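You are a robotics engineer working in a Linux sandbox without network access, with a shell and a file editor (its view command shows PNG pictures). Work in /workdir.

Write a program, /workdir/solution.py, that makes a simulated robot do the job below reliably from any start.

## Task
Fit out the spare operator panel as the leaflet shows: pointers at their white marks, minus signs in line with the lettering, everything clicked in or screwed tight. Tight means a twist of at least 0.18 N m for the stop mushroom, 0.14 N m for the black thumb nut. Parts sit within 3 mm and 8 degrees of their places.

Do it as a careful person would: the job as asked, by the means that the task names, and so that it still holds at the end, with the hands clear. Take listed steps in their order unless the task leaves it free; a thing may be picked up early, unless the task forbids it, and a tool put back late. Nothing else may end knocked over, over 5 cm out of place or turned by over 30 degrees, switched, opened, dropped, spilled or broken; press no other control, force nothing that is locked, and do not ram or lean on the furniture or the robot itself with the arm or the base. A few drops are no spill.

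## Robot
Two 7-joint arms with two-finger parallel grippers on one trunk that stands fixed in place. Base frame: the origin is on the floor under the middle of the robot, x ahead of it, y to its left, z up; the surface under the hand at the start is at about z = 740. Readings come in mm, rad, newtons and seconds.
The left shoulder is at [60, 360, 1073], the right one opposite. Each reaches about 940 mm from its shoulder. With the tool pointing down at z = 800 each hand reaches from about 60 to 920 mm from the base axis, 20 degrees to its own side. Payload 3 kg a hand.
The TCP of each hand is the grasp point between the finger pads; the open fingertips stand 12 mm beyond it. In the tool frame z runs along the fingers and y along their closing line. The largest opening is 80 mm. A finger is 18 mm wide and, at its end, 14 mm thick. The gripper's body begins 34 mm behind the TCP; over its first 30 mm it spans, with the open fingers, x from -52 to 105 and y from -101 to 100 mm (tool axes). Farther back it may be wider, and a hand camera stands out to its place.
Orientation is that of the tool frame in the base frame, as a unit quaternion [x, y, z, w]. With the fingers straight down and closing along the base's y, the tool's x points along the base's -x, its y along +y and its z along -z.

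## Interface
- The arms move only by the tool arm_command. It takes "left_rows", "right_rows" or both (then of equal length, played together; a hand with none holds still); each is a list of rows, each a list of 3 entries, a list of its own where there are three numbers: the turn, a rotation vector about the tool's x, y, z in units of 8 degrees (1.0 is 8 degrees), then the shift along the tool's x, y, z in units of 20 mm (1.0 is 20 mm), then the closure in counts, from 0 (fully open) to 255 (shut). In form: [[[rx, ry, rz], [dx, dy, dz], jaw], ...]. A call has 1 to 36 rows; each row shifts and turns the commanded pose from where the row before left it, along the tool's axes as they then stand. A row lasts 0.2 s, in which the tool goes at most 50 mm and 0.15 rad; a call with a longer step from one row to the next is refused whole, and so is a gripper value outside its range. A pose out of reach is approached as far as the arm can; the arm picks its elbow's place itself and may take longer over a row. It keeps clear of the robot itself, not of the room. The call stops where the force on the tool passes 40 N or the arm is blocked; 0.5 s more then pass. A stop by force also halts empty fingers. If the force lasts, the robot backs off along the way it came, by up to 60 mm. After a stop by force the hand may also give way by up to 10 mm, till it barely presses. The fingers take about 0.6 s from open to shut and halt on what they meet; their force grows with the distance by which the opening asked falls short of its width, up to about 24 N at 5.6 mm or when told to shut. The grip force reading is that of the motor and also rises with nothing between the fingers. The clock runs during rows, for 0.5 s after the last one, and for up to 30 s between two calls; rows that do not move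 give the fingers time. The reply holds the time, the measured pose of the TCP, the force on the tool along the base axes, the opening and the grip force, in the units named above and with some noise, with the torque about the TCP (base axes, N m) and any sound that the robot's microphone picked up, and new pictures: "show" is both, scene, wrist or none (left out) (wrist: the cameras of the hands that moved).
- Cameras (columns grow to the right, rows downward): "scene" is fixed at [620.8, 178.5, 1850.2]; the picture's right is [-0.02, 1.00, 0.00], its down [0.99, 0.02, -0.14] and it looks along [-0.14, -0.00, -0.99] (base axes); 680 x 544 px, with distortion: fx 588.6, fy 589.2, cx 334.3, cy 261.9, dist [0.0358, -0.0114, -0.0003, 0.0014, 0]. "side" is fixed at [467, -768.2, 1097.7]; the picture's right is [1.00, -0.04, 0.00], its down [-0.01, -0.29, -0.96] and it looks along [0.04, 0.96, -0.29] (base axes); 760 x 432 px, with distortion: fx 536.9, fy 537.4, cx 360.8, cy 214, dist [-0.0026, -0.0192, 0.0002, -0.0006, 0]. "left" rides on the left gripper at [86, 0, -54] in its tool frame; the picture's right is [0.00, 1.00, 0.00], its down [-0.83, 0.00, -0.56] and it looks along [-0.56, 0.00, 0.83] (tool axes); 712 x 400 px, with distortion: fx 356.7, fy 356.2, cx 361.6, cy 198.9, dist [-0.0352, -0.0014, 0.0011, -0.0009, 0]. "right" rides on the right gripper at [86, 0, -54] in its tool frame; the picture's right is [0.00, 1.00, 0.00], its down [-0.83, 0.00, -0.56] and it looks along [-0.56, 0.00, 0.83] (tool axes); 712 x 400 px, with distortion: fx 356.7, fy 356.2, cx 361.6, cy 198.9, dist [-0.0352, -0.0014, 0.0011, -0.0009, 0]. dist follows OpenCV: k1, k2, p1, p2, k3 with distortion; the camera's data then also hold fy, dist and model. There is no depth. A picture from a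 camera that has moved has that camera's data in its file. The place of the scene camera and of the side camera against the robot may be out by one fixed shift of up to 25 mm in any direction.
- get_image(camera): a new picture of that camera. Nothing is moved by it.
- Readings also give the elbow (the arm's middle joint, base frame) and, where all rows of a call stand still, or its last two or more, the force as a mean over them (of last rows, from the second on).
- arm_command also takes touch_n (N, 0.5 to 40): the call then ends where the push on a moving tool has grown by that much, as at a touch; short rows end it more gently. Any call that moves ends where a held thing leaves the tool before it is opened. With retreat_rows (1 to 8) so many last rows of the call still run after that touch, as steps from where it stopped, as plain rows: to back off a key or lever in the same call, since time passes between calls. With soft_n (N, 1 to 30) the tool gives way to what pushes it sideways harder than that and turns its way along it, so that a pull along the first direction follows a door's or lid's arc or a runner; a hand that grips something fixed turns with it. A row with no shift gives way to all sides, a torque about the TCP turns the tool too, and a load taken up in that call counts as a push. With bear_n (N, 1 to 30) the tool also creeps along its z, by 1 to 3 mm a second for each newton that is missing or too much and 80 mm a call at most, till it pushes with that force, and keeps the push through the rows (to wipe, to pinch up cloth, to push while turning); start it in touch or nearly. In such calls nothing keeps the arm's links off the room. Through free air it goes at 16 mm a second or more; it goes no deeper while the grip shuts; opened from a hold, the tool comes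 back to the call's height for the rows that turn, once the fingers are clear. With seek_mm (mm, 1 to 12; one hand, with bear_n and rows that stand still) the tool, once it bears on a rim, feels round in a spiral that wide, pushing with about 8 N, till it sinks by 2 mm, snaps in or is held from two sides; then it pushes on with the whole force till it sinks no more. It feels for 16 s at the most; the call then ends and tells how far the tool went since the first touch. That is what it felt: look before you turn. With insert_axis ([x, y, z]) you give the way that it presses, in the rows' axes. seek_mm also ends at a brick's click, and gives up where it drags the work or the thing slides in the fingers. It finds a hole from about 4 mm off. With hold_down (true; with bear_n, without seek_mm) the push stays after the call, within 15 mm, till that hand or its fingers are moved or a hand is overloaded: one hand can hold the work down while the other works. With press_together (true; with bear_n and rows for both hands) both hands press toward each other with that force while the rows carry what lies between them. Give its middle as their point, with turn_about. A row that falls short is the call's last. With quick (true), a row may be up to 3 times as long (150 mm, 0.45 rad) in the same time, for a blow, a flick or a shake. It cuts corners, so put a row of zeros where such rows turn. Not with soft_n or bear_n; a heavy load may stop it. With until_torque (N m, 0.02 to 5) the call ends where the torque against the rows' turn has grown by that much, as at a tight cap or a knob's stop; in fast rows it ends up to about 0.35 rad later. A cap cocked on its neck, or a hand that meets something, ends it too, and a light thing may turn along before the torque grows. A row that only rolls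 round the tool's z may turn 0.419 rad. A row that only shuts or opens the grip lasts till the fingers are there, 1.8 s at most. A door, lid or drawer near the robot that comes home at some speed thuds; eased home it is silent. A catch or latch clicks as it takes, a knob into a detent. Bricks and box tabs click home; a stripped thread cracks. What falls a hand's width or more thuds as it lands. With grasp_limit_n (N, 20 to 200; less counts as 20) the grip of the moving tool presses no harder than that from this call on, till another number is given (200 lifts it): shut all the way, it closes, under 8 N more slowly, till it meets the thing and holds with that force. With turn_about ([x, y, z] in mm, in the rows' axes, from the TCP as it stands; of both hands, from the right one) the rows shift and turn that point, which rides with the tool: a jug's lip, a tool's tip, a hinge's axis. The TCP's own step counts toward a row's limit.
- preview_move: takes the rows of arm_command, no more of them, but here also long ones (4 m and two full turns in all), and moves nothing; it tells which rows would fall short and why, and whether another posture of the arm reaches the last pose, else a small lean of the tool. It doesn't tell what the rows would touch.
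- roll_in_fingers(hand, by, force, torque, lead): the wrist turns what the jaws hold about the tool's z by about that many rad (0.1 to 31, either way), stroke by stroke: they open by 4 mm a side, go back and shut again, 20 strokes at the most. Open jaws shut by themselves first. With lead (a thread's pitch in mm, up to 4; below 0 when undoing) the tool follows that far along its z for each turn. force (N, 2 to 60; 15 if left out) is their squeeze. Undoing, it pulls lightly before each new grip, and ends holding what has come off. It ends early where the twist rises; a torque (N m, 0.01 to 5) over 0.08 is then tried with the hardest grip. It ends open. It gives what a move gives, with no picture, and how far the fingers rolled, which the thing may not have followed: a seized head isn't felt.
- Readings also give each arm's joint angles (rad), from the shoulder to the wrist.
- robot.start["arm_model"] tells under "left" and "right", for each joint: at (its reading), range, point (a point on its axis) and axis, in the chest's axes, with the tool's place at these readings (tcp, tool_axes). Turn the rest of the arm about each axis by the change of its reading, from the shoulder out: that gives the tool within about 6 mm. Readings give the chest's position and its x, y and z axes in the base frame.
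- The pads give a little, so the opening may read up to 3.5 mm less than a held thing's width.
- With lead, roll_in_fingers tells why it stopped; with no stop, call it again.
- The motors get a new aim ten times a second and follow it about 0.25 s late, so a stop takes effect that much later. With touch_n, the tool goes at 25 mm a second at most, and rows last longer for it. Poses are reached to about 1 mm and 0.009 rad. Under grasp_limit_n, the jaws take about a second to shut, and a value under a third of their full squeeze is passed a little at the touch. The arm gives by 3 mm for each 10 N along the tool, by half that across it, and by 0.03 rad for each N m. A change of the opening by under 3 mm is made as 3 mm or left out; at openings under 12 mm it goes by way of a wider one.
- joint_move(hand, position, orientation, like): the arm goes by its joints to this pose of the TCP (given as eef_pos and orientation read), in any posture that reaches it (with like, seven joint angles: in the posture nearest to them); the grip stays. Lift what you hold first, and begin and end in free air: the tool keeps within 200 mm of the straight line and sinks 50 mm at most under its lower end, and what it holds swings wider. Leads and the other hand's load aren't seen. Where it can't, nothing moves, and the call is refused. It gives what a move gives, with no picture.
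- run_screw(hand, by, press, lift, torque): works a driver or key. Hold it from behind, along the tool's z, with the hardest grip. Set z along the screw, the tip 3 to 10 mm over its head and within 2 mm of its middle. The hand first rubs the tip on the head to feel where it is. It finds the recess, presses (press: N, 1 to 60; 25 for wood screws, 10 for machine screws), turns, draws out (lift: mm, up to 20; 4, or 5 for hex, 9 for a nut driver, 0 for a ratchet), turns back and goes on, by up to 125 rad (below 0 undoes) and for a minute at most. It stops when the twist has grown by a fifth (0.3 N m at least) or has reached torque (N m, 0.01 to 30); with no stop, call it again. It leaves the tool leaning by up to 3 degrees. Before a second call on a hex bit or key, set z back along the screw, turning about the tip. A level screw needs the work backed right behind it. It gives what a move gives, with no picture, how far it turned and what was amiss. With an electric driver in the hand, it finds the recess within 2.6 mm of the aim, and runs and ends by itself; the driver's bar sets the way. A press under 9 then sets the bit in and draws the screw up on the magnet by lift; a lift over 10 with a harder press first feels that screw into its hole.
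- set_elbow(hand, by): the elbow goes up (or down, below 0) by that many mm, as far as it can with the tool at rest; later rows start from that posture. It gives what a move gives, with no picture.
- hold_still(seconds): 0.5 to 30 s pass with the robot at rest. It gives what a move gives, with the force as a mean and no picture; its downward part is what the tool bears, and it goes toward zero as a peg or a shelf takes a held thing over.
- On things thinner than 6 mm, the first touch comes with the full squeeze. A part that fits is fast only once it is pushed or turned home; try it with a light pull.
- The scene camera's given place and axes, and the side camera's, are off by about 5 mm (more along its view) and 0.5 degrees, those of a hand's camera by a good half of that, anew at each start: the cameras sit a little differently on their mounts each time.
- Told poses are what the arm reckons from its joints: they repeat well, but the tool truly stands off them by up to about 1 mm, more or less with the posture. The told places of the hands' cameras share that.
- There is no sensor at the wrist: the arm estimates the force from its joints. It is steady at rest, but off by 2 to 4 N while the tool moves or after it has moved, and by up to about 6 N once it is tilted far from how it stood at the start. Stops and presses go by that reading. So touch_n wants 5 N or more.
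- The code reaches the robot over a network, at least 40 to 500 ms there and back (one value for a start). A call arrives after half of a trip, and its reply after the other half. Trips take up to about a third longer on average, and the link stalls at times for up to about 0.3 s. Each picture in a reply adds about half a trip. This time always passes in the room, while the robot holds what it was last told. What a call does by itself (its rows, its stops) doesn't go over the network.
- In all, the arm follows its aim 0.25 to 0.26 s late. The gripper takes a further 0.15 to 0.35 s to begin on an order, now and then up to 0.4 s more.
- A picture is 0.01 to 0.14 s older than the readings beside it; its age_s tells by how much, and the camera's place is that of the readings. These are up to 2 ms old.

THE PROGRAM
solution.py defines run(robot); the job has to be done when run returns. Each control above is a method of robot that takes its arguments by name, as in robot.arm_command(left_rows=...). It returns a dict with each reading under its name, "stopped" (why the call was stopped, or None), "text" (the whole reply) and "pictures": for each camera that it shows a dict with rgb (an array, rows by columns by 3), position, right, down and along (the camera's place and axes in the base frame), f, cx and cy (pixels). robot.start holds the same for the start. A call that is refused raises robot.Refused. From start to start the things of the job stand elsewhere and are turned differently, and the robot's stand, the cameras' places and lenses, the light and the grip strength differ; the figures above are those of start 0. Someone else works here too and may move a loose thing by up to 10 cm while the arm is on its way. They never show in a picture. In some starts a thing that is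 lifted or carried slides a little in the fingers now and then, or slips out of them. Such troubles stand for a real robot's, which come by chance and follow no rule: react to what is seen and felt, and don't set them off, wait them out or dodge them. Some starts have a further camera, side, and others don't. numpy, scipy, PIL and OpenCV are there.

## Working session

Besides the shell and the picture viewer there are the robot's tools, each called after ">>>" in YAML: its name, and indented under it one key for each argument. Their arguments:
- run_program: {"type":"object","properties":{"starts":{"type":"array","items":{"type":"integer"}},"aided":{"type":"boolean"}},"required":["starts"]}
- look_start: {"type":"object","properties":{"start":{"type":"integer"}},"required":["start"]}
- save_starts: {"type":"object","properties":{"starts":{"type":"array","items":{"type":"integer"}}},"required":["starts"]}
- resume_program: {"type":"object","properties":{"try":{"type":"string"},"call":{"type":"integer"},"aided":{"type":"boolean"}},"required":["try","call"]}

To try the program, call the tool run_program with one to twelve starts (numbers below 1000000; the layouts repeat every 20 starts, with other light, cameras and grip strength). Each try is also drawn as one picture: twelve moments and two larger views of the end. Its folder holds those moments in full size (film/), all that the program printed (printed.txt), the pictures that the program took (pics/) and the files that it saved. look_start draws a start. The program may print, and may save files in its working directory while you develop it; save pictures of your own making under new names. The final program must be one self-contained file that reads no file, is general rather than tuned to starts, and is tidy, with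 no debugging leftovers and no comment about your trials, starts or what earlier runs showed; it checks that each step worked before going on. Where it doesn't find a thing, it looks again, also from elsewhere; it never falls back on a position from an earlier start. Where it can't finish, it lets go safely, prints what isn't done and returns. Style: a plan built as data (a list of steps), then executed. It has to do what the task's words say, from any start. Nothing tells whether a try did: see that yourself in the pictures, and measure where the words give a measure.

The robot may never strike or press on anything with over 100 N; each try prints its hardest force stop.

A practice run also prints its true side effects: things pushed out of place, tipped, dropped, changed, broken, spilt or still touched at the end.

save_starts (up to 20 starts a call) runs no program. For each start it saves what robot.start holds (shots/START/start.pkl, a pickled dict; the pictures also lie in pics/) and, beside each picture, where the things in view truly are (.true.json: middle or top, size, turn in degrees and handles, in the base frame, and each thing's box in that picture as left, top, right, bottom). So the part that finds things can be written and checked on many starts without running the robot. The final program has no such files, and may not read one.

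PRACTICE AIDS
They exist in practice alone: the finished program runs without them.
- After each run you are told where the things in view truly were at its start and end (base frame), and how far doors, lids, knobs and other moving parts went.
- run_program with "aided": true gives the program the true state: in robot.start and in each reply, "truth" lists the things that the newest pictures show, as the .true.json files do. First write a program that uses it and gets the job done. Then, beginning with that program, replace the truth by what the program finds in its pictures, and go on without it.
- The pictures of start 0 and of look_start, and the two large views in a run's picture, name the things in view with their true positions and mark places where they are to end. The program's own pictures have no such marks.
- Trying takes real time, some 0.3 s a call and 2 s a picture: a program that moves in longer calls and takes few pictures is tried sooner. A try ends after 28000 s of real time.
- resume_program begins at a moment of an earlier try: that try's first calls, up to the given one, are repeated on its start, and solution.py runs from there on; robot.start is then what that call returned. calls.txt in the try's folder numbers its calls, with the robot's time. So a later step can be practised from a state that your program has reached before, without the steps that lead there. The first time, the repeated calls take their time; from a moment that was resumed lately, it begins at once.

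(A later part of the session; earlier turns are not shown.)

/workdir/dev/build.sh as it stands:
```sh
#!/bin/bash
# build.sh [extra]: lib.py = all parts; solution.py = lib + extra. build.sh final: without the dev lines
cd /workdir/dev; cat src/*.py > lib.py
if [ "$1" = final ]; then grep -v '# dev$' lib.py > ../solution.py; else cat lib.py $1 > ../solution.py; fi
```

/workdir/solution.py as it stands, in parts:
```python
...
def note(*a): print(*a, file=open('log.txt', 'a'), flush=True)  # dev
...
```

>>> run_program:
  starts: [219,201,284,290,294,298]

```text
start 219: the program ran to its end; ended at 10892 s after 5549 calls; force stops 0; side effects: none; picture: runs/043_start219/film.png
truly, at the start (base frame, mm): stop collar middle [721.0, 196.0, 745.0], turned 126.0 degrees; scale ring middle [773.0, -224.0, 744.0], turned 179.0 degrees; hand feed wheel middle [679.0, -260.0, 748.0], turned -38.0 degrees; green lamp lens middle [714.0, 320.0, 751.0], turned -80.0 degrees; orange lamp lens middle [440.0, 101.0, 751.0], turned -37.0 degrees; red lamp lens middle [740.0, 396.0, 751.0], turned 97.0 degrees; green push button middle [604.0, 219.0, 753.0], turned -9.0 degrees; red push button middle [791.0, 48.0, 753.0], turned -11.0 degrees; white push button middle [413.0, 296.0, 753.0], turned 47.0 degrees; blue push button middle [522.0, 317.0, 753.0], turned -128.0 degrees; pointer knob middle [503.0, 202.0, 749.0], turned -143.0 degrees; pointer knob middle [614.0, 323.0, 749.0], turned -121.0 degrees; pointer knob middle [430.0, -158.0, 749.0], turned -52.0 degrees; white plus keycap middle [747.0, -62.0, 750.0], turned 43.0 degrees; yellow minus keycap middle [767.0, -159.0, 750.0], turned 71.0 degrees; yellow minus keycap middle [444.0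, 18.0, 750.0], turned 129.0 degrees
truly, at the end (base frame, mm): stop collar middle [673.0, 126.0, 791.0], turned 148.0 degrees; scale ring middle [575.0, -111.0, 790.0], turned -162.0 degrees; hand feed wheel middle [575.0, -111.0, 804.0], turned -37.0 degrees; green lamp lens middle [683.0, 62.0, 790.0], turned 154.0 degrees; orange lamp lens middle [683.0, 22.0, 790.0], turned -70.0 degrees; red lamp lens middle [683.0, -18.0, 790.0], turned 78.0 degrees; green push button middle [570.0, 135.0, 788.0], turned -24.0 degrees; red push button middle [570.0, 87.0, 788.0], turned -177.0 degrees; white push button middle [570.0, 39.0, 788.0], turned 48.0 degrees; blue push button middle [570.0, -9.0, 788.0], turned -128.0 degrees; pointer knob middle [629.0, 66.0, 798.0], turned -89.0 degrees; pointer knob middle [629.0, -38.0, 798.0], turned -90.0 degrees; pointer knob middle [629.0, 14.0, 798.0], turned -91.0 degrees; white plus keycap middle [697.0, -112.0, 788.0], turned 90.0 degrees; yellow minus keycap middle [667.0, -82.0, 788.0], turned 90.0 degrees; yellow minus keycap middle [637.0, -112.0, 788.0], turned 91.0 degrees
Trying again: the part slipped out of the fingers.
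Trying again: the part slipped out of the fingers.
Trying again: the part slipped out of the fingers.
Trying again: the part slipped out of the fingers.
Trying again: the part slipped out of the fingers.
Trying again: the stop collar couldn't be made out.
Trying again: the stop collar couldn't be made out.
Trying again: the stop collar couldn't be made out.
Trying again: the stop collar couldn't be made out.
Trying again: the stop collar couldn't be made out.
Trying again: the stop collar couldn't be made out.
Trying again: the stop collar couldn't be made out.
Trying again: the stop collar couldn't be made out.
Trying again: the stop collar couldn't be made out.
STUCK the stop collar couldn't be fitted
Trying again: the part slipped out of the fingers.
Trying again: the part slipped out of the fingers.
Trying again: the part slipped out of the fingers.
Not done: stop collar

start 201: the program ran to its end; ended at 5566 s after 2711 calls; force stops 0; side effects: none; picture: runs/043_start201/film.png
truly, at the start (base frame, mm): stop collar middle [677.0, 308.0, 745.0], turned -150.0 degrees; scale ring middle [778.0, -224.0, 744.0], turned 7.0 degrees; hand feed wheel middle [793.0, 4.0, 748.0], turned -61.0 degrees; green lamp lens middle [792.0, 271.0, 751.0], turned -116.0 degrees; orange lamp lens middle [462.0, 397.0, 751.0], turned 118.0 degrees; red lamp lens middle [477.0, 6.0, 751.0], turned 156.0 degrees; green push button middle [441.0, 278.0, 753.0], turned 97.0 degrees; red push button middle [785.0, 341.0, 753.0], turned 108.0 degrees; white push button middle [780.0, 159.0, 753.0], turned 164.0 degrees; blue push button middle [615.0, 231.0, 753.0], turned -61.0 degrees; pointer knob middle [609.0, 431.0, 749.0], turned -123.0 degrees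; pointer knob middle [499.0, 128.0, 749.0], turned 144.0 degrees; pointer knob middle [593.0, -209.0, 749.0], turned 151.0 degrees; white plus keycap middle [650.0, -343.0, 750.0], turned -20.0 degrees; yellow minus keycap middle [682.0, -431.0, 750.0], turned -162.0 degrees; yellow minus keycap middle [765.0, -302.0, 750.0], turned -62.0 degrees
truly, at the end (base frame, mm): stop collar middle [673.0, 125.0, 791.0], turned -129.0 degrees; scale ring middle [575.0, -112.0, 790.0], turned -171.0 degrees; hand feed wheel middle [762.0, -25.0, 763.0], turned -92.0 degrees; green lamp lens middle [683.0, 62.0, 790.0], turned -107.0 degrees; orange lamp lens middle [683.0, 22.0, 790.0], turned 83.0 degrees; red lamp lens middle [683.0, -18.0, 790.0], turned -43.0 degrees; green push button middle [570.0, 135.0, 788.0], turned 97.0 degrees; red push button middle [570.0, 87.0, 788.0], turned 125.0 degrees; white push button middle [570.0, 39.0, 788.0], turned 126.0 degrees; blue push button middle [570.0, -9.0, 788.0], turned -56.0 degrees; pointer knob middle [629.0, -38.0, 798.0], turned -88.0 degrees; pointer knob middle [629.0, 14.0, 798.0], turned -89.0 degrees; pointer knob middle [629.0, 66.0, 798.0], turned -89.0 degrees; white plus keycap middle [697.0, -112.0, 788.0], turned -90.0 degrees; yellow minus keycap middle [637.0, -112.0, 788.0], turned -90.0 degrees; yellow minus keycap middle [667.0, -82.0, 788.0], turned -90.0 degrees
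Trying again: the part slipped out of the fingers.
Trying again: the part slipped out of the fingers.
Trying again: the part slipped out of the fingers.
Trying again: the part slipped out of the fingers.
Trying again: the knob isn't where it was.
Trying again: the part slipped out of the fingers.
Trying again: the part slipped out of the fingers.
Trying again: the part slipped out of the fingers.
Trying again: the plus keycap can't be put down as it is held.
Trying again: the part slipped out of the fingers.
Trying again: the part slipped out of the fingers.
Trying again: the part slipped out of the fingers.
Trying again: the part slipped out of the fingers.
Trying again: the part slipped out of the fingers.
Trying again: the hand wheel couldn't be made out.
Trying again: the hand wheel couldn't be made out.
Trying again: the hand wheel couldn't be made out.
Trying again: the hand wheel couldn't be made out.
Trying again: the hand wheel couldn't be made out.
Trying again: the hand wheel couldn't be made out.
Trying again: the hand wheel couldn't be made out.
Trying again: the hand wheel couldn't be made out.
Trying again: the hand wheel couldn't be made out.
STUCK the hand wheel couldn't be fitted
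Trying again: the part slipped out of the fingers.
Not done: hand wheel

start 284: the program ran to its end; ended at 2044 s after 1031 calls; force stops 0; side effects: none; picture: runs/043_start284/film.png
truly, at the start (base frame, mm): stop collar middle [717.0, -85.0, 745.0], turned 12.0 degrees; scale ring middle [707.0, -229.0, 744.0], turned 163.0 degrees; hand feed wheel middle [573.0, -390.0, 748.0], turned 166.0 degrees; green lamp lens middle [705.0, 377.0, 751.0], turned 73.0 degrees; orange lamp lens middle [489.0, 212.0, 751.0], turned 2.0 degrees; red lamp lens middle [538.0, 216.0, 751.0], turned 1.0 degrees; green push button middle [431.0, -24.0, 753.0], turned 45.0 degrees; red push button middle [446.0, 56.0, 753.0], turned 171.0 degrees; white push button middle [622.0, 182.0, 753.0], turned 9.0 degrees; blue push button middle [373.0, 307.0, 753.0], turned -57.0 degrees; pointer knob middle [552.0, 432.0, 749.0], turned -59.0 degrees; pointer knob middle [396.0, 233.0, 749.0], turned 145.0 degrees; pointer knob middle [541.0, -317.0, 749.0], turned -10.0 degrees; white plus keycap middle [310.0, -246.0, 750.0], turned 9.0 degrees; yellow minus keycap middle [637.0, -285.0, 750.0], turned 169.0 degrees; yellow minus keycap middle [438.0, -80.0, 750.0], turned 179.0 degrees
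truly, at the end (base frame, mm): stop collar middle [624.0, 76.0, 791.0], turned 64.0 degrees; scale ring middle [525.0, -162.0, 790.0], turned 178.0 degrees; hand feed wheel middle [525.0, -162.0, 804.0], turned 165.0 degrees; green lamp lens middle [633.0, 12.0, 790.0], turned 96.0 degrees; orange lamp lens middle [633.0, -28.0, 790.0], turned -142.0 degrees; red lamp lens middle [633.0, -68.0, 790.0], turned 67.0 degrees; green push button middle [520.0, 85.0, 788.0], turned 46.0 degrees; red push button middle [520.0, 37.0, 788.0], turned 126.0 degrees; white push button middle [520.0, -11.0, 788.0], turned 9.0 degrees; blue push button middle [520.0, -59.0, 788.0], turned -57.0 degrees; pointer knob middle [579.0, -88.0, 798.0], turned -90.0 degrees; pointer knob middle [579.0, 16.0, 798.0], turned -87.0 degrees; pointer knob middle [579.0, -36.0, 798.0], turned -93.0 degrees; white plus keycap middle [617.0, -192.0, 788.0], turned -90.0 degrees; yellow minus keycap middle [617.0, -132.0, 788.0], turned 91.0 degrees; yellow minus keycap middle [587.0, -162.0, 788.0], turned -90.0 degrees
Trying again: the part slipped out of the fingers.
Trying again: the part slipped out of the fingers.
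Trying again: the knob slipped out of the fingers.
Trying again: the part slipped out of the fingers.
Trying again: the part slipped out of the fingers.
Trying again: the part slipped out of the fingers.
Trying again: the part slipped out of the fingers.
The panel is fitted out.

start 290: the program ran to its end; ended at 3227 s after 1718 calls; force stops 0; side effects: none; picture: runs/043_start290/film.png
truly, at the start (base frame, mm): stop collar middle [743.0, 134.0, 745.0], turned -34.0 degrees; scale ring middle [442.0, -73.0, 744.0], turned 117.0 degrees; hand feed wheel middle [777.0, -279.0, 748.0], turned 48.0 degrees; green lamp lens middle [515.0, 219.0, 751.0], turned 16.0 degrees; orange lamp lens middle [766.0, 64.0, 751.0], turned -82.0 degrees; red lamp lens middle [470.0, 3.0, 751.0], turned 110.0 degrees; green push button middle [443.0, 118.0, 753.0], turned 178.0 degrees; red push button middle [565.0, 243.0, 753.0], turned -157.0 degrees; white push button middle [631.0, 399.0, 753.0], turned -135.0 degrees; blue push button middle [457.0, 305.0, 753.0], turned -84.0 degrees; pointer knob middle [754.0, 274.0, 749.0], turned 163.0 degrees; pointer knob middle [702.0, 288.0, 749.0], turned -178.0 degrees; pointer knob middle [752.0, -381.0, 749.0], turned -13.0 degrees; white plus keycap middle [684.0, -340.0, 750.0], turned 84.0 degrees; yellow minus keycap middle [787.0, -11.0, 750.0], turned 20.0 degrees; yellow minus keycap middle [680.0, -278.0, 750.0], turned -131.0 degrees
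truly, at the end (base frame, mm): stop collar middle [673.0, 125.0, 791.0], turned 11.0 degrees; scale ring middle [575.0, -112.0, 790.0], turned 66.0 degrees; hand feed wheel middle [575.0, -112.0, 804.0], turned 0.0 degrees; green lamp lens middle [683.0, 62.0, 790.0], turned 106.0 degrees; orange lamp lens middle [683.0, 22.0, 790.0], turned 88.0 degrees; red lamp lens middle [683.0, -18.0, 790.0], turned 101.0 degrees; green push button middle [570.0, 135.0, 788.0], turned 178.0 degrees; red push button middle [570.0, 39.0, 787.0], turned -139.0 degrees; white push button middle [375.0, 76.0, 753.0], turned -90.0 degrees; blue push button middle [570.0, -9.0, 788.0], turned -162.0 degrees; pointer knob middle [629.0, 14.0, 798.0], turned -90.0 degrees; pointer knob middle [629.0, 66.0, 798.0], turned -93.0 degrees; pointer knob middle [629.0, -38.0, 798.0], turned -91.0 degrees; white plus keycap middle [697.0, -112.0, 788.0], turned 89.0 degrees; yellow minus keycap middle [667.0, -82.0, 788.0], turned -90.0 degrees; yellow minus keycap middle [637.0, -112.0, 788.0], turned 90.0 degrees
Trying again: the part slipped out of the fingers.
STUCK no red button was found
Trying again: the part slipped out of the fingers.
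Trying again: the hand didn't get down to its place.
Trying again: the part slipped out of the fingers.
Trying again: the hand didn't get down to its place.
Trying again: the hand didn't get down to its place.
Trying again: the hand didn't get down to its place.
Trying again: the hand didn't get down to its place.
Trying again: the hand didn't get down to its place.
Trying again: the hand didn't get down to its place.
Trying again: the hand didn't get down to its place.
STUCK the white button couldn't be fitted
Trying again: the part slipped out of the fingers.
Trying again: the knob slipped out of the fingers.
Trying again: the part slipped out of the fingers.
Trying again: the part slipped out of the fingers.
Trying again: the part slipped out of the fingers.
Trying again: the part slipped out of the fingers.
Trying again: the part slipped out of the fingers.
Trying again: the part slipped out of the fingers.
Trying again: the part slipped out of the fingers.
Trying again: the thumb nut couldn't be made out.
Not done: red button, white button

start 294: the program ran to its end; ended at 5732 s after 2988 calls; force stops 2, the hardest at 41 N; side effects: none; picture: runs/043_start294/film.png
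truly, at the start (base frame, mm): stop collar middle [687.0, 286.0, 745.0], turned -75.0 degrees; scale ring middle [660.0, -245.0, 744.0], turned -8.0 degrees; hand feed wheel middle [505.0, -332.0, 748.0], turned 178.0 degrees; green lamp lens middle [529.0, 490.0, 751.0], turned -139.0 degrees; orange lamp lens middle [804.0, 405.0, 751.0], turned 156.0 degrees; red lamp lens middle [650.0, 358.0, 751.0], turned 49.0 degrees; green push button middle [711.0, 206.0, 753.0], turned -131.0 degrees; red push button middle [439.0, 133.0, 753.0], turned -121.0 degrees; white push button middle [591.0, 313.0, 753.0], turned -167.0 degrees; blue push button middle [733.0, 75.0, 753.0], turned -113.0 degrees; pointer knob middle [562.0, 412.0, 749.0], turned 128.0 degrees; pointer knob middle [486.0, 394.0, 749.0], turned -58.0 degrees; pointer knob middle [404.0, -46.0, 749.0], turned 119.0 degrees; white plus keycap middle [390.0, 2.0, 750.0], turned 153.0 degrees; yellow minus keycap middle [702.0, -128.0, 750.0], turned -122.0 degrees; yellow minus keycap middle [640.0, -159.0, 750.0], turned -25.0 degrees
truly, at the end (base frame, mm): stop collar middle [623.0, 176.0, 791.0], turned 95.0 degrees; scale ring middle [525.0, -62.0, 790.0], turned 73.0 degrees; hand feed wheel middle [394.0, -200.0, 763.0], turned 49.0 degrees; green lamp lens middle [633.0, 112.0, 790.0], turned -119.0 degrees; orange lamp lens middle [633.0, 72.0, 790.0], turned -160.0 degrees; red lamp lens middle [633.0, 32.0, 790.0], turned 120.0 degrees; green push button middle [520.0, 185.0, 788.0], turned -131.0 degrees; red push button middle [520.0, 137.0, 788.0], turned -91.0 degrees; white push button middle [520.0, 89.0, 788.0], turned -168.0 degrees; blue push button middle [520.0, 41.0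, 788.0], turned -83.0 degrees; pointer knob middle [579.0, 64.0, 798.0], turned -91.0 degrees; pointer knob middle [579.0, 12.0, 798.0], turned -90.0 degrees; pointer knob middle [579.0, 116.0, 798.0], turned -89.0 degrees; white plus keycap middle [617.0, -92.0, 788.0], turned -180.0 degrees; yellow minus keycap middle [587.0, -62.0, 788.0], turned 91.0 degrees; yellow minus keycap middle [617.0, -32.0, 788.0], turned -90.0 degrees
Trying again: the part slipped out of the fingers.
Trying again: the part slipped out of the fingers.
Trying again: the part slipped out of the fingers.
Trying again: the part slipped out of the fingers.
Trying again: the part slipped out of the fingers.
Trying again: the minus keycap isn't where it was.
Trying again: the part slipped out of the fingers.
Trying again: the part slipped out of the fingers.
Trying again: the scale ring couldn't be made out.
Trying again: the part slipped out of the fingers.
Trying again: the part slipped out of the fingers.
Trying again: the hand wheel couldn't be made out.
Trying again: the hand wheel couldn't be made out.
Trying again: the hand wheel couldn't be made out.
Trying again: the hand wheel couldn't be made out.
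Trying again: the hand wheel couldn't be made out.
Trying again: the hand wheel couldn't be made out.
Trying again: the hand wheel couldn't be made out.
Trying again: the hand wheel couldn't be made out.
Trying again: the hand wheel couldn't be made out.
STUCK the hand wheel couldn't be fitted
Trying again: the part slipped out of the fingers.
Trying again: the hand didn't get down to its place.
Trying again: the hand didn't get down to its place.
Trying again: the hand was stopped on its way.
Trying again: the part slipped out of the fingers.
Trying again: the part slipped out of the fingers.
Not done: hand wheel

start 298: the program ran to its end; ended at 11889 s after 5845 calls; force stops 0; side effects: none; picture: runs/043_start298/film.png
truly, at the start (base frame, mm): stop collar middle [675.0, 507.0, 745.0], turned -71.0 degrees; scale ring middle [639.0, -215.0, 744.0], turned 64.0 degrees; hand feed wheel middle [415.0, -222.0, 748.0], turned -38.0 degrees; green lamp lens middle [700.0, 431.0, 751.0], turned 36.0 degrees; orange lamp lens middle [793.0, 321.0, 751.0], turned -162.0 degrees; red lamp lens middle [789.0, 29.0, 751.0], turned -127.0 degrees; green push button middle [515.0, 187.0, 753.0], turned 155.0 degrees; red push button middle [523.0, 440.0, 753.0], turned -15.0 degrees; white push button middle [733.0, 351.0, 753.0], turned -132.0 degrees; blue push button middle [780.0, 244.0, 753.0], turned -143.0 degrees; pointer knob middle [482.0, 319.0, 749.0], turned 72.0 degrees; pointer knob middle [651.0, 272.0, 749.0], turned -149.0 degrees; pointer knob middle [501.0, -179.0, 749.0], turned 134.0 degrees; white plus keycap middle [436.0, -39.0, 750.0], turned -120.0 degrees; yellow minus keycap middle [717.0, -257.0, 750.0],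 turned -147.0 degrees; yellow minus keycap middle [448.0, 98.0, 750.0], turned 36.0 degrees
truly, at the end (base frame, mm): stop collar middle [673.0, 176.0, 791.0], turned -90.0 degrees; scale ring middle [575.0, -62.0, 790.0], turned 19.0 degrees; hand feed wheel middle [574.0, -62.0, 804.0], turned -50.0 degrees; green lamp lens middle [683.0, 112.0, 790.0], turned 113.0 degrees; orange lamp lens middle [683.0, 72.0, 790.0], turned 129.0 degrees; red lamp lens middle [683.0, 32.0, 790.0], turned 125.0 degrees; green push button middle [570.0, 185.0, 788.0], turned 26.0 degrees; red push button middle [570.0, 137.0, 788.0], turned -117.0 degrees; white push button middle [570.0, 89.0, 788.0], turned 71.0 degrees; blue push button middle [570.0, 41.0, 788.0], turned -157.0 degrees; pointer knob middle [629.0, 12.0, 798.0], turned -92.0 degrees; pointer knob middle [629.0, 116.0, 798.0], turned -90.0 degrees; pointer knob middle [629.0, 64.0, 798.0], turned -90.0 degrees; white plus keycap middle [697.0, -62.0, 788.0], turned -90.0 degrees; yellow minus keycap middle [667.0, -32.0, 788.0], turned -90.0 degrees; yellow minus keycap middle [637.0, -62.0, 788.0], turned -90.0 degrees
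Trying again: the part slipped out of the fingers.
Trying again: the part slipped out of the fingers.
Trying again: the part slipped out of the fingers.
Trying again: the part slipped out of the fingers.
Trying again: the part slipped out of the fingers.
Trying again: the part slipped out of the fingers.
Trying again: the part slipped out of the fingers.
Trying again: the part slipped out of the fingers.
Trying again: the part slipped out of the fingers.
Trying again: the stop mushroom can't be put down as it is held.
Trying again: the part slipped out of the fingers.
Trying again: the thumb nut couldn't be made out.
Trying again: the thumb nut couldn't be made out.
Trying again: the thumb nut couldn't be made out.
Trying again: the thumb nut couldn't be made out.
Trying again: the thumb nut couldn't be made out.
Trying again: the thumb nut couldn't be made out.
Trying again: the thumb nut couldn't be made out.
Trying again: the thumb nut couldn't be made out.
Trying again: the thumb nut couldn't be made out.
STUCK the thumb nut couldn't be fitted
Not done: thumb nut
```

```bash
cd /workdir; (cd dev; ./build.sh final); echo; sed -n '/SABOTAGE stop collar/,$p' runs/043_start219/log.txt | grep -v "reposed" | head -24 | cut -c1-220; echo; sed -n '/SABOTAGE hand wheel/,$p' runs/043_start201/log.txt | grep -v "reposed" | head -20 | cut -c1-220; echo; sed -n '/SABOTAGE hand wheel/,$p' runs/043_start294/log.txt | grep -v "reposed" | head -16 | cut -c1-220;  echo; sed -n '/SABOTAGE thumb nut/,$p' runs/043_start298/log.txt | grep -v "reposed" | head -30 | cut -c1-220
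```

```text
   SABOTAGE stop collar [ 48.  126.2  59.9]
TROUBLE the part slipped out of the fingers
STEP stop collar (48, 126) attempt 1 t 1548.5
   examine ['0 z5 0.70 1.00', '0 z5 0.70 1.00', '19 z12 0.95 1.24', '19 z12 0.95 1.24'] [ 54.2 123.2   4.8] 
   examine ['0 z5 0.47 1.00', '0 z5 0.48 0.89', '17 z12 0.88 1.90', '17 z12 0.81 1.84'] [ 51.9 122.6   4.8] 
   survey left 100 250 stop collar
   survey left -160 250 stop collar
   survey left -130 60 stop collar
   survey left 60 430 stop collar
   survey right 100 250 stop collar
   survey right -160 250 stop collar
   survey right -130 60 stop collar
   survey right 60 430 stop collar
   survey right 0 60 stop collar
   survey right 110 40 stop collar
   survey right -90 200 stop collar
   survey right 120 260 stop collar
   survey right -200 430 stop collar
   survey right 130 500 stop collar
   survey left 0 60 stop collar
   survey left 110 40 stop collar
   survey left -90 200 stop collar
   survey left 120 260 stop collar
   survey left -200 430 stop collar

   SABOTAGE hand wheel [ 58.5 -55.4  54.8]
TROUBLE the part slipped out of the fingers
STEP hand wheel (-50, -112) attempt 1 t 2344.0
   examine ['90 z22 -0.03 1.00', '0 z8 0.22 -14.40', '0 z18 0.10 -18.32', '88 z19 -0.04 0.90', '11 z6 0.33 -13.62', '5 z14 0.18 -14.83'] [ -63.4 -109.6   22.3] 
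   examine ['90 z22 -0.29 -0.28', '0 z8 -0.22 -91.68', '96 z25 0.06 -1.80', '5 z9 -0.22 -100.57'] [ -89.8 -113.9   22.3] 
   survey right 100 250 hand wheel
   examine ['90 z-24 0.71 1.00', '0 z-38 -0.16 -2.67', '90 z-23 0.67 0.97', '17 z-29 0.12 -0.97'] [153.  -25.9 -23.7] 
   survey right 100 250 hand wheel
   examine ['90 z22 -0.20 -0.15', '0 z8 -0.52 -219.33', '96 z22 0.66 0.14', '11 z9 -0.43 -222.07'] [-76.   -2.5  22.3] 
   survey right 100 250 hand wheel
   examine ['90 z-24 -0.78 -2.43', '0 z-38 -0.73 -945.10', '90 z-17 -0.53 -2.76', '12 z-33 -0.66 -937.51'] [ -37.5 -277.   -23.7] 
   survey right 100 250 hand wheel
   survey right -160 250 hand wheel
   survey right -130 60 hand wheel
   survey right 60 430 hand wheel
   survey left 100 250 hand wheel
   examine ['90 z22 -0.31 1.00', '0 z8 -0.53 -50.04', '89 z26 0.26 0.03', '7 z12 -0.51 -52.74'] [-83.9 134.5  22.3] 
   survey left 100 250 hand wheel
   examine ['90 z22 -0.21 1.00', '0 z8 -0.51 -25.36', '100 z30 0.65 0.07', '2 z13 -0.49 -23.08'] [-83.7  89.9  22.3] 
   survey left 100 250 hand wheel

   SABOTAGE hand wheel [ -48.5 -112.    80.4]
TROUBLE the part slipped out of the fingers
STEP hand wheel (-50, -112) attempt 1 t 2608.6
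   examine ['90 z22 -0.07 1.00', '0 z8 0.23 -2.05', '0 z18 0.15 -6.11', '89 z19 0.01 1.21', '7 z7 0.28 -1.16', '7 z23 0.16 -7.38'] [ -63.2 -109.8   22.3] 
   examine ['90 z22 0.08 1.00', '0 z18 -0.16 -0.28', '0 z8 -0.10 -0.40', '94 z21 0.09 1.02', '8 z14 -0.03 -0.12', '5 z6 0.07 -0.19'] [ -87.4 -123.4   22.3] 
   survey right 100 250 hand wheel
   examine ['90 z22 -0.02 0.99', '0 z8 -0.48 -200.66', '89 z28 0.18 1.17', '8 z8 -0.42 -198.43'] [-74.1  -7.7  22.3] 
   survey right 100 250 hand wheel
   examine ['90 z-24 -0.50 -2.62', '0 z-38 -0.74 -957.61', '96 z-25 -0.67 -2.64', '16 z-33 -0.66 -872.06'] [ -31.6 -274.2  -23.7] 
   survey right 100 250 hand wheel
   survey right -160 250 hand wheel
   NO VIEW right [-170.5 -254.3  -23.7] 23.426284526228805 5
   examine ['90 z-24 0.01 -1.21', '0 z-38 -0.24 -605.35', '91 z-26 0.17 -1.14', '14 z-25 0.25 -168.29'] [-181.5 -249.7  -23.7] 
   survey right 100 250 hand wheel
   survey right -160 250 hand wheel
   survey right -130 60 hand wheel

   SABOTAGE thumb nut [ -49.1 -113.    80.9]
TROUBLE the part slipped out of the fingers
STEP thumb nut (-50, -112) attempt 1 t 2737.8
   examine ['0 z41 0.83 1.00', '90 z12 0.74 0.78', '0 z8 0.54 0.67', '180 z8 0.41 0.44', '7 z38 1.09 1.12', '84 z25 1.03 1.06', '13 z24 0.86 1.03'] [ -55.8 -127.2   40.9] 
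   survey right 100 250 thumb nut
   survey right -160 250 thumb nut
   survey right -130 60 thumb nut
   survey right 60 430 thumb nut
   survey left 100 250 thumb nut
   survey left -160 250 thumb nut
   survey left -130 60 thumb nut
   survey left 60 430 thumb nut
   survey left 0 60 thumb nut
   survey left 110 40 thumb nut
   survey left -90 200 thumb nut
   survey left 120 260 thumb nut
   survey left -200 430 thumb nut
   survey left 130 500 thumb nut
   survey right 0 60 thumb nut
   survey right 110 40 thumb nut
   examine ['90 z-34 -0.89 -220.90', '180 z-38 -0.89 -315.48', '0 z-38 -0.89 -341.16', '100 z-27 -0.81 -196.85', '171 z-25 -0.77 -208.32', '23 z-30 -0.74 -235.85'] [ -55.7 -200.6  -33.8] 
   survey right 100 250 thumb nut
   survey right -160 250 thumb nut
   survey right -130 60 thumb nut
   survey right 60 430 thumb nut
   survey left 100 250 thumb nut
   survey left -160 250 thumb nut
   survey left -130 60 thumb nut
   survey left 60 430 thumb nut
   survey left 0 60 thumb nut
```

```bash
cd /workdir; python3 -m py_compile solution.py; grep -c "dev\b\|SABOT\|note(" solution.py; wc -l solution.py; cp solution.py /workdir/dev/final_a.py; cp -r dev/src /tmp/src_a
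```

```text
0
1743 solution.py
```

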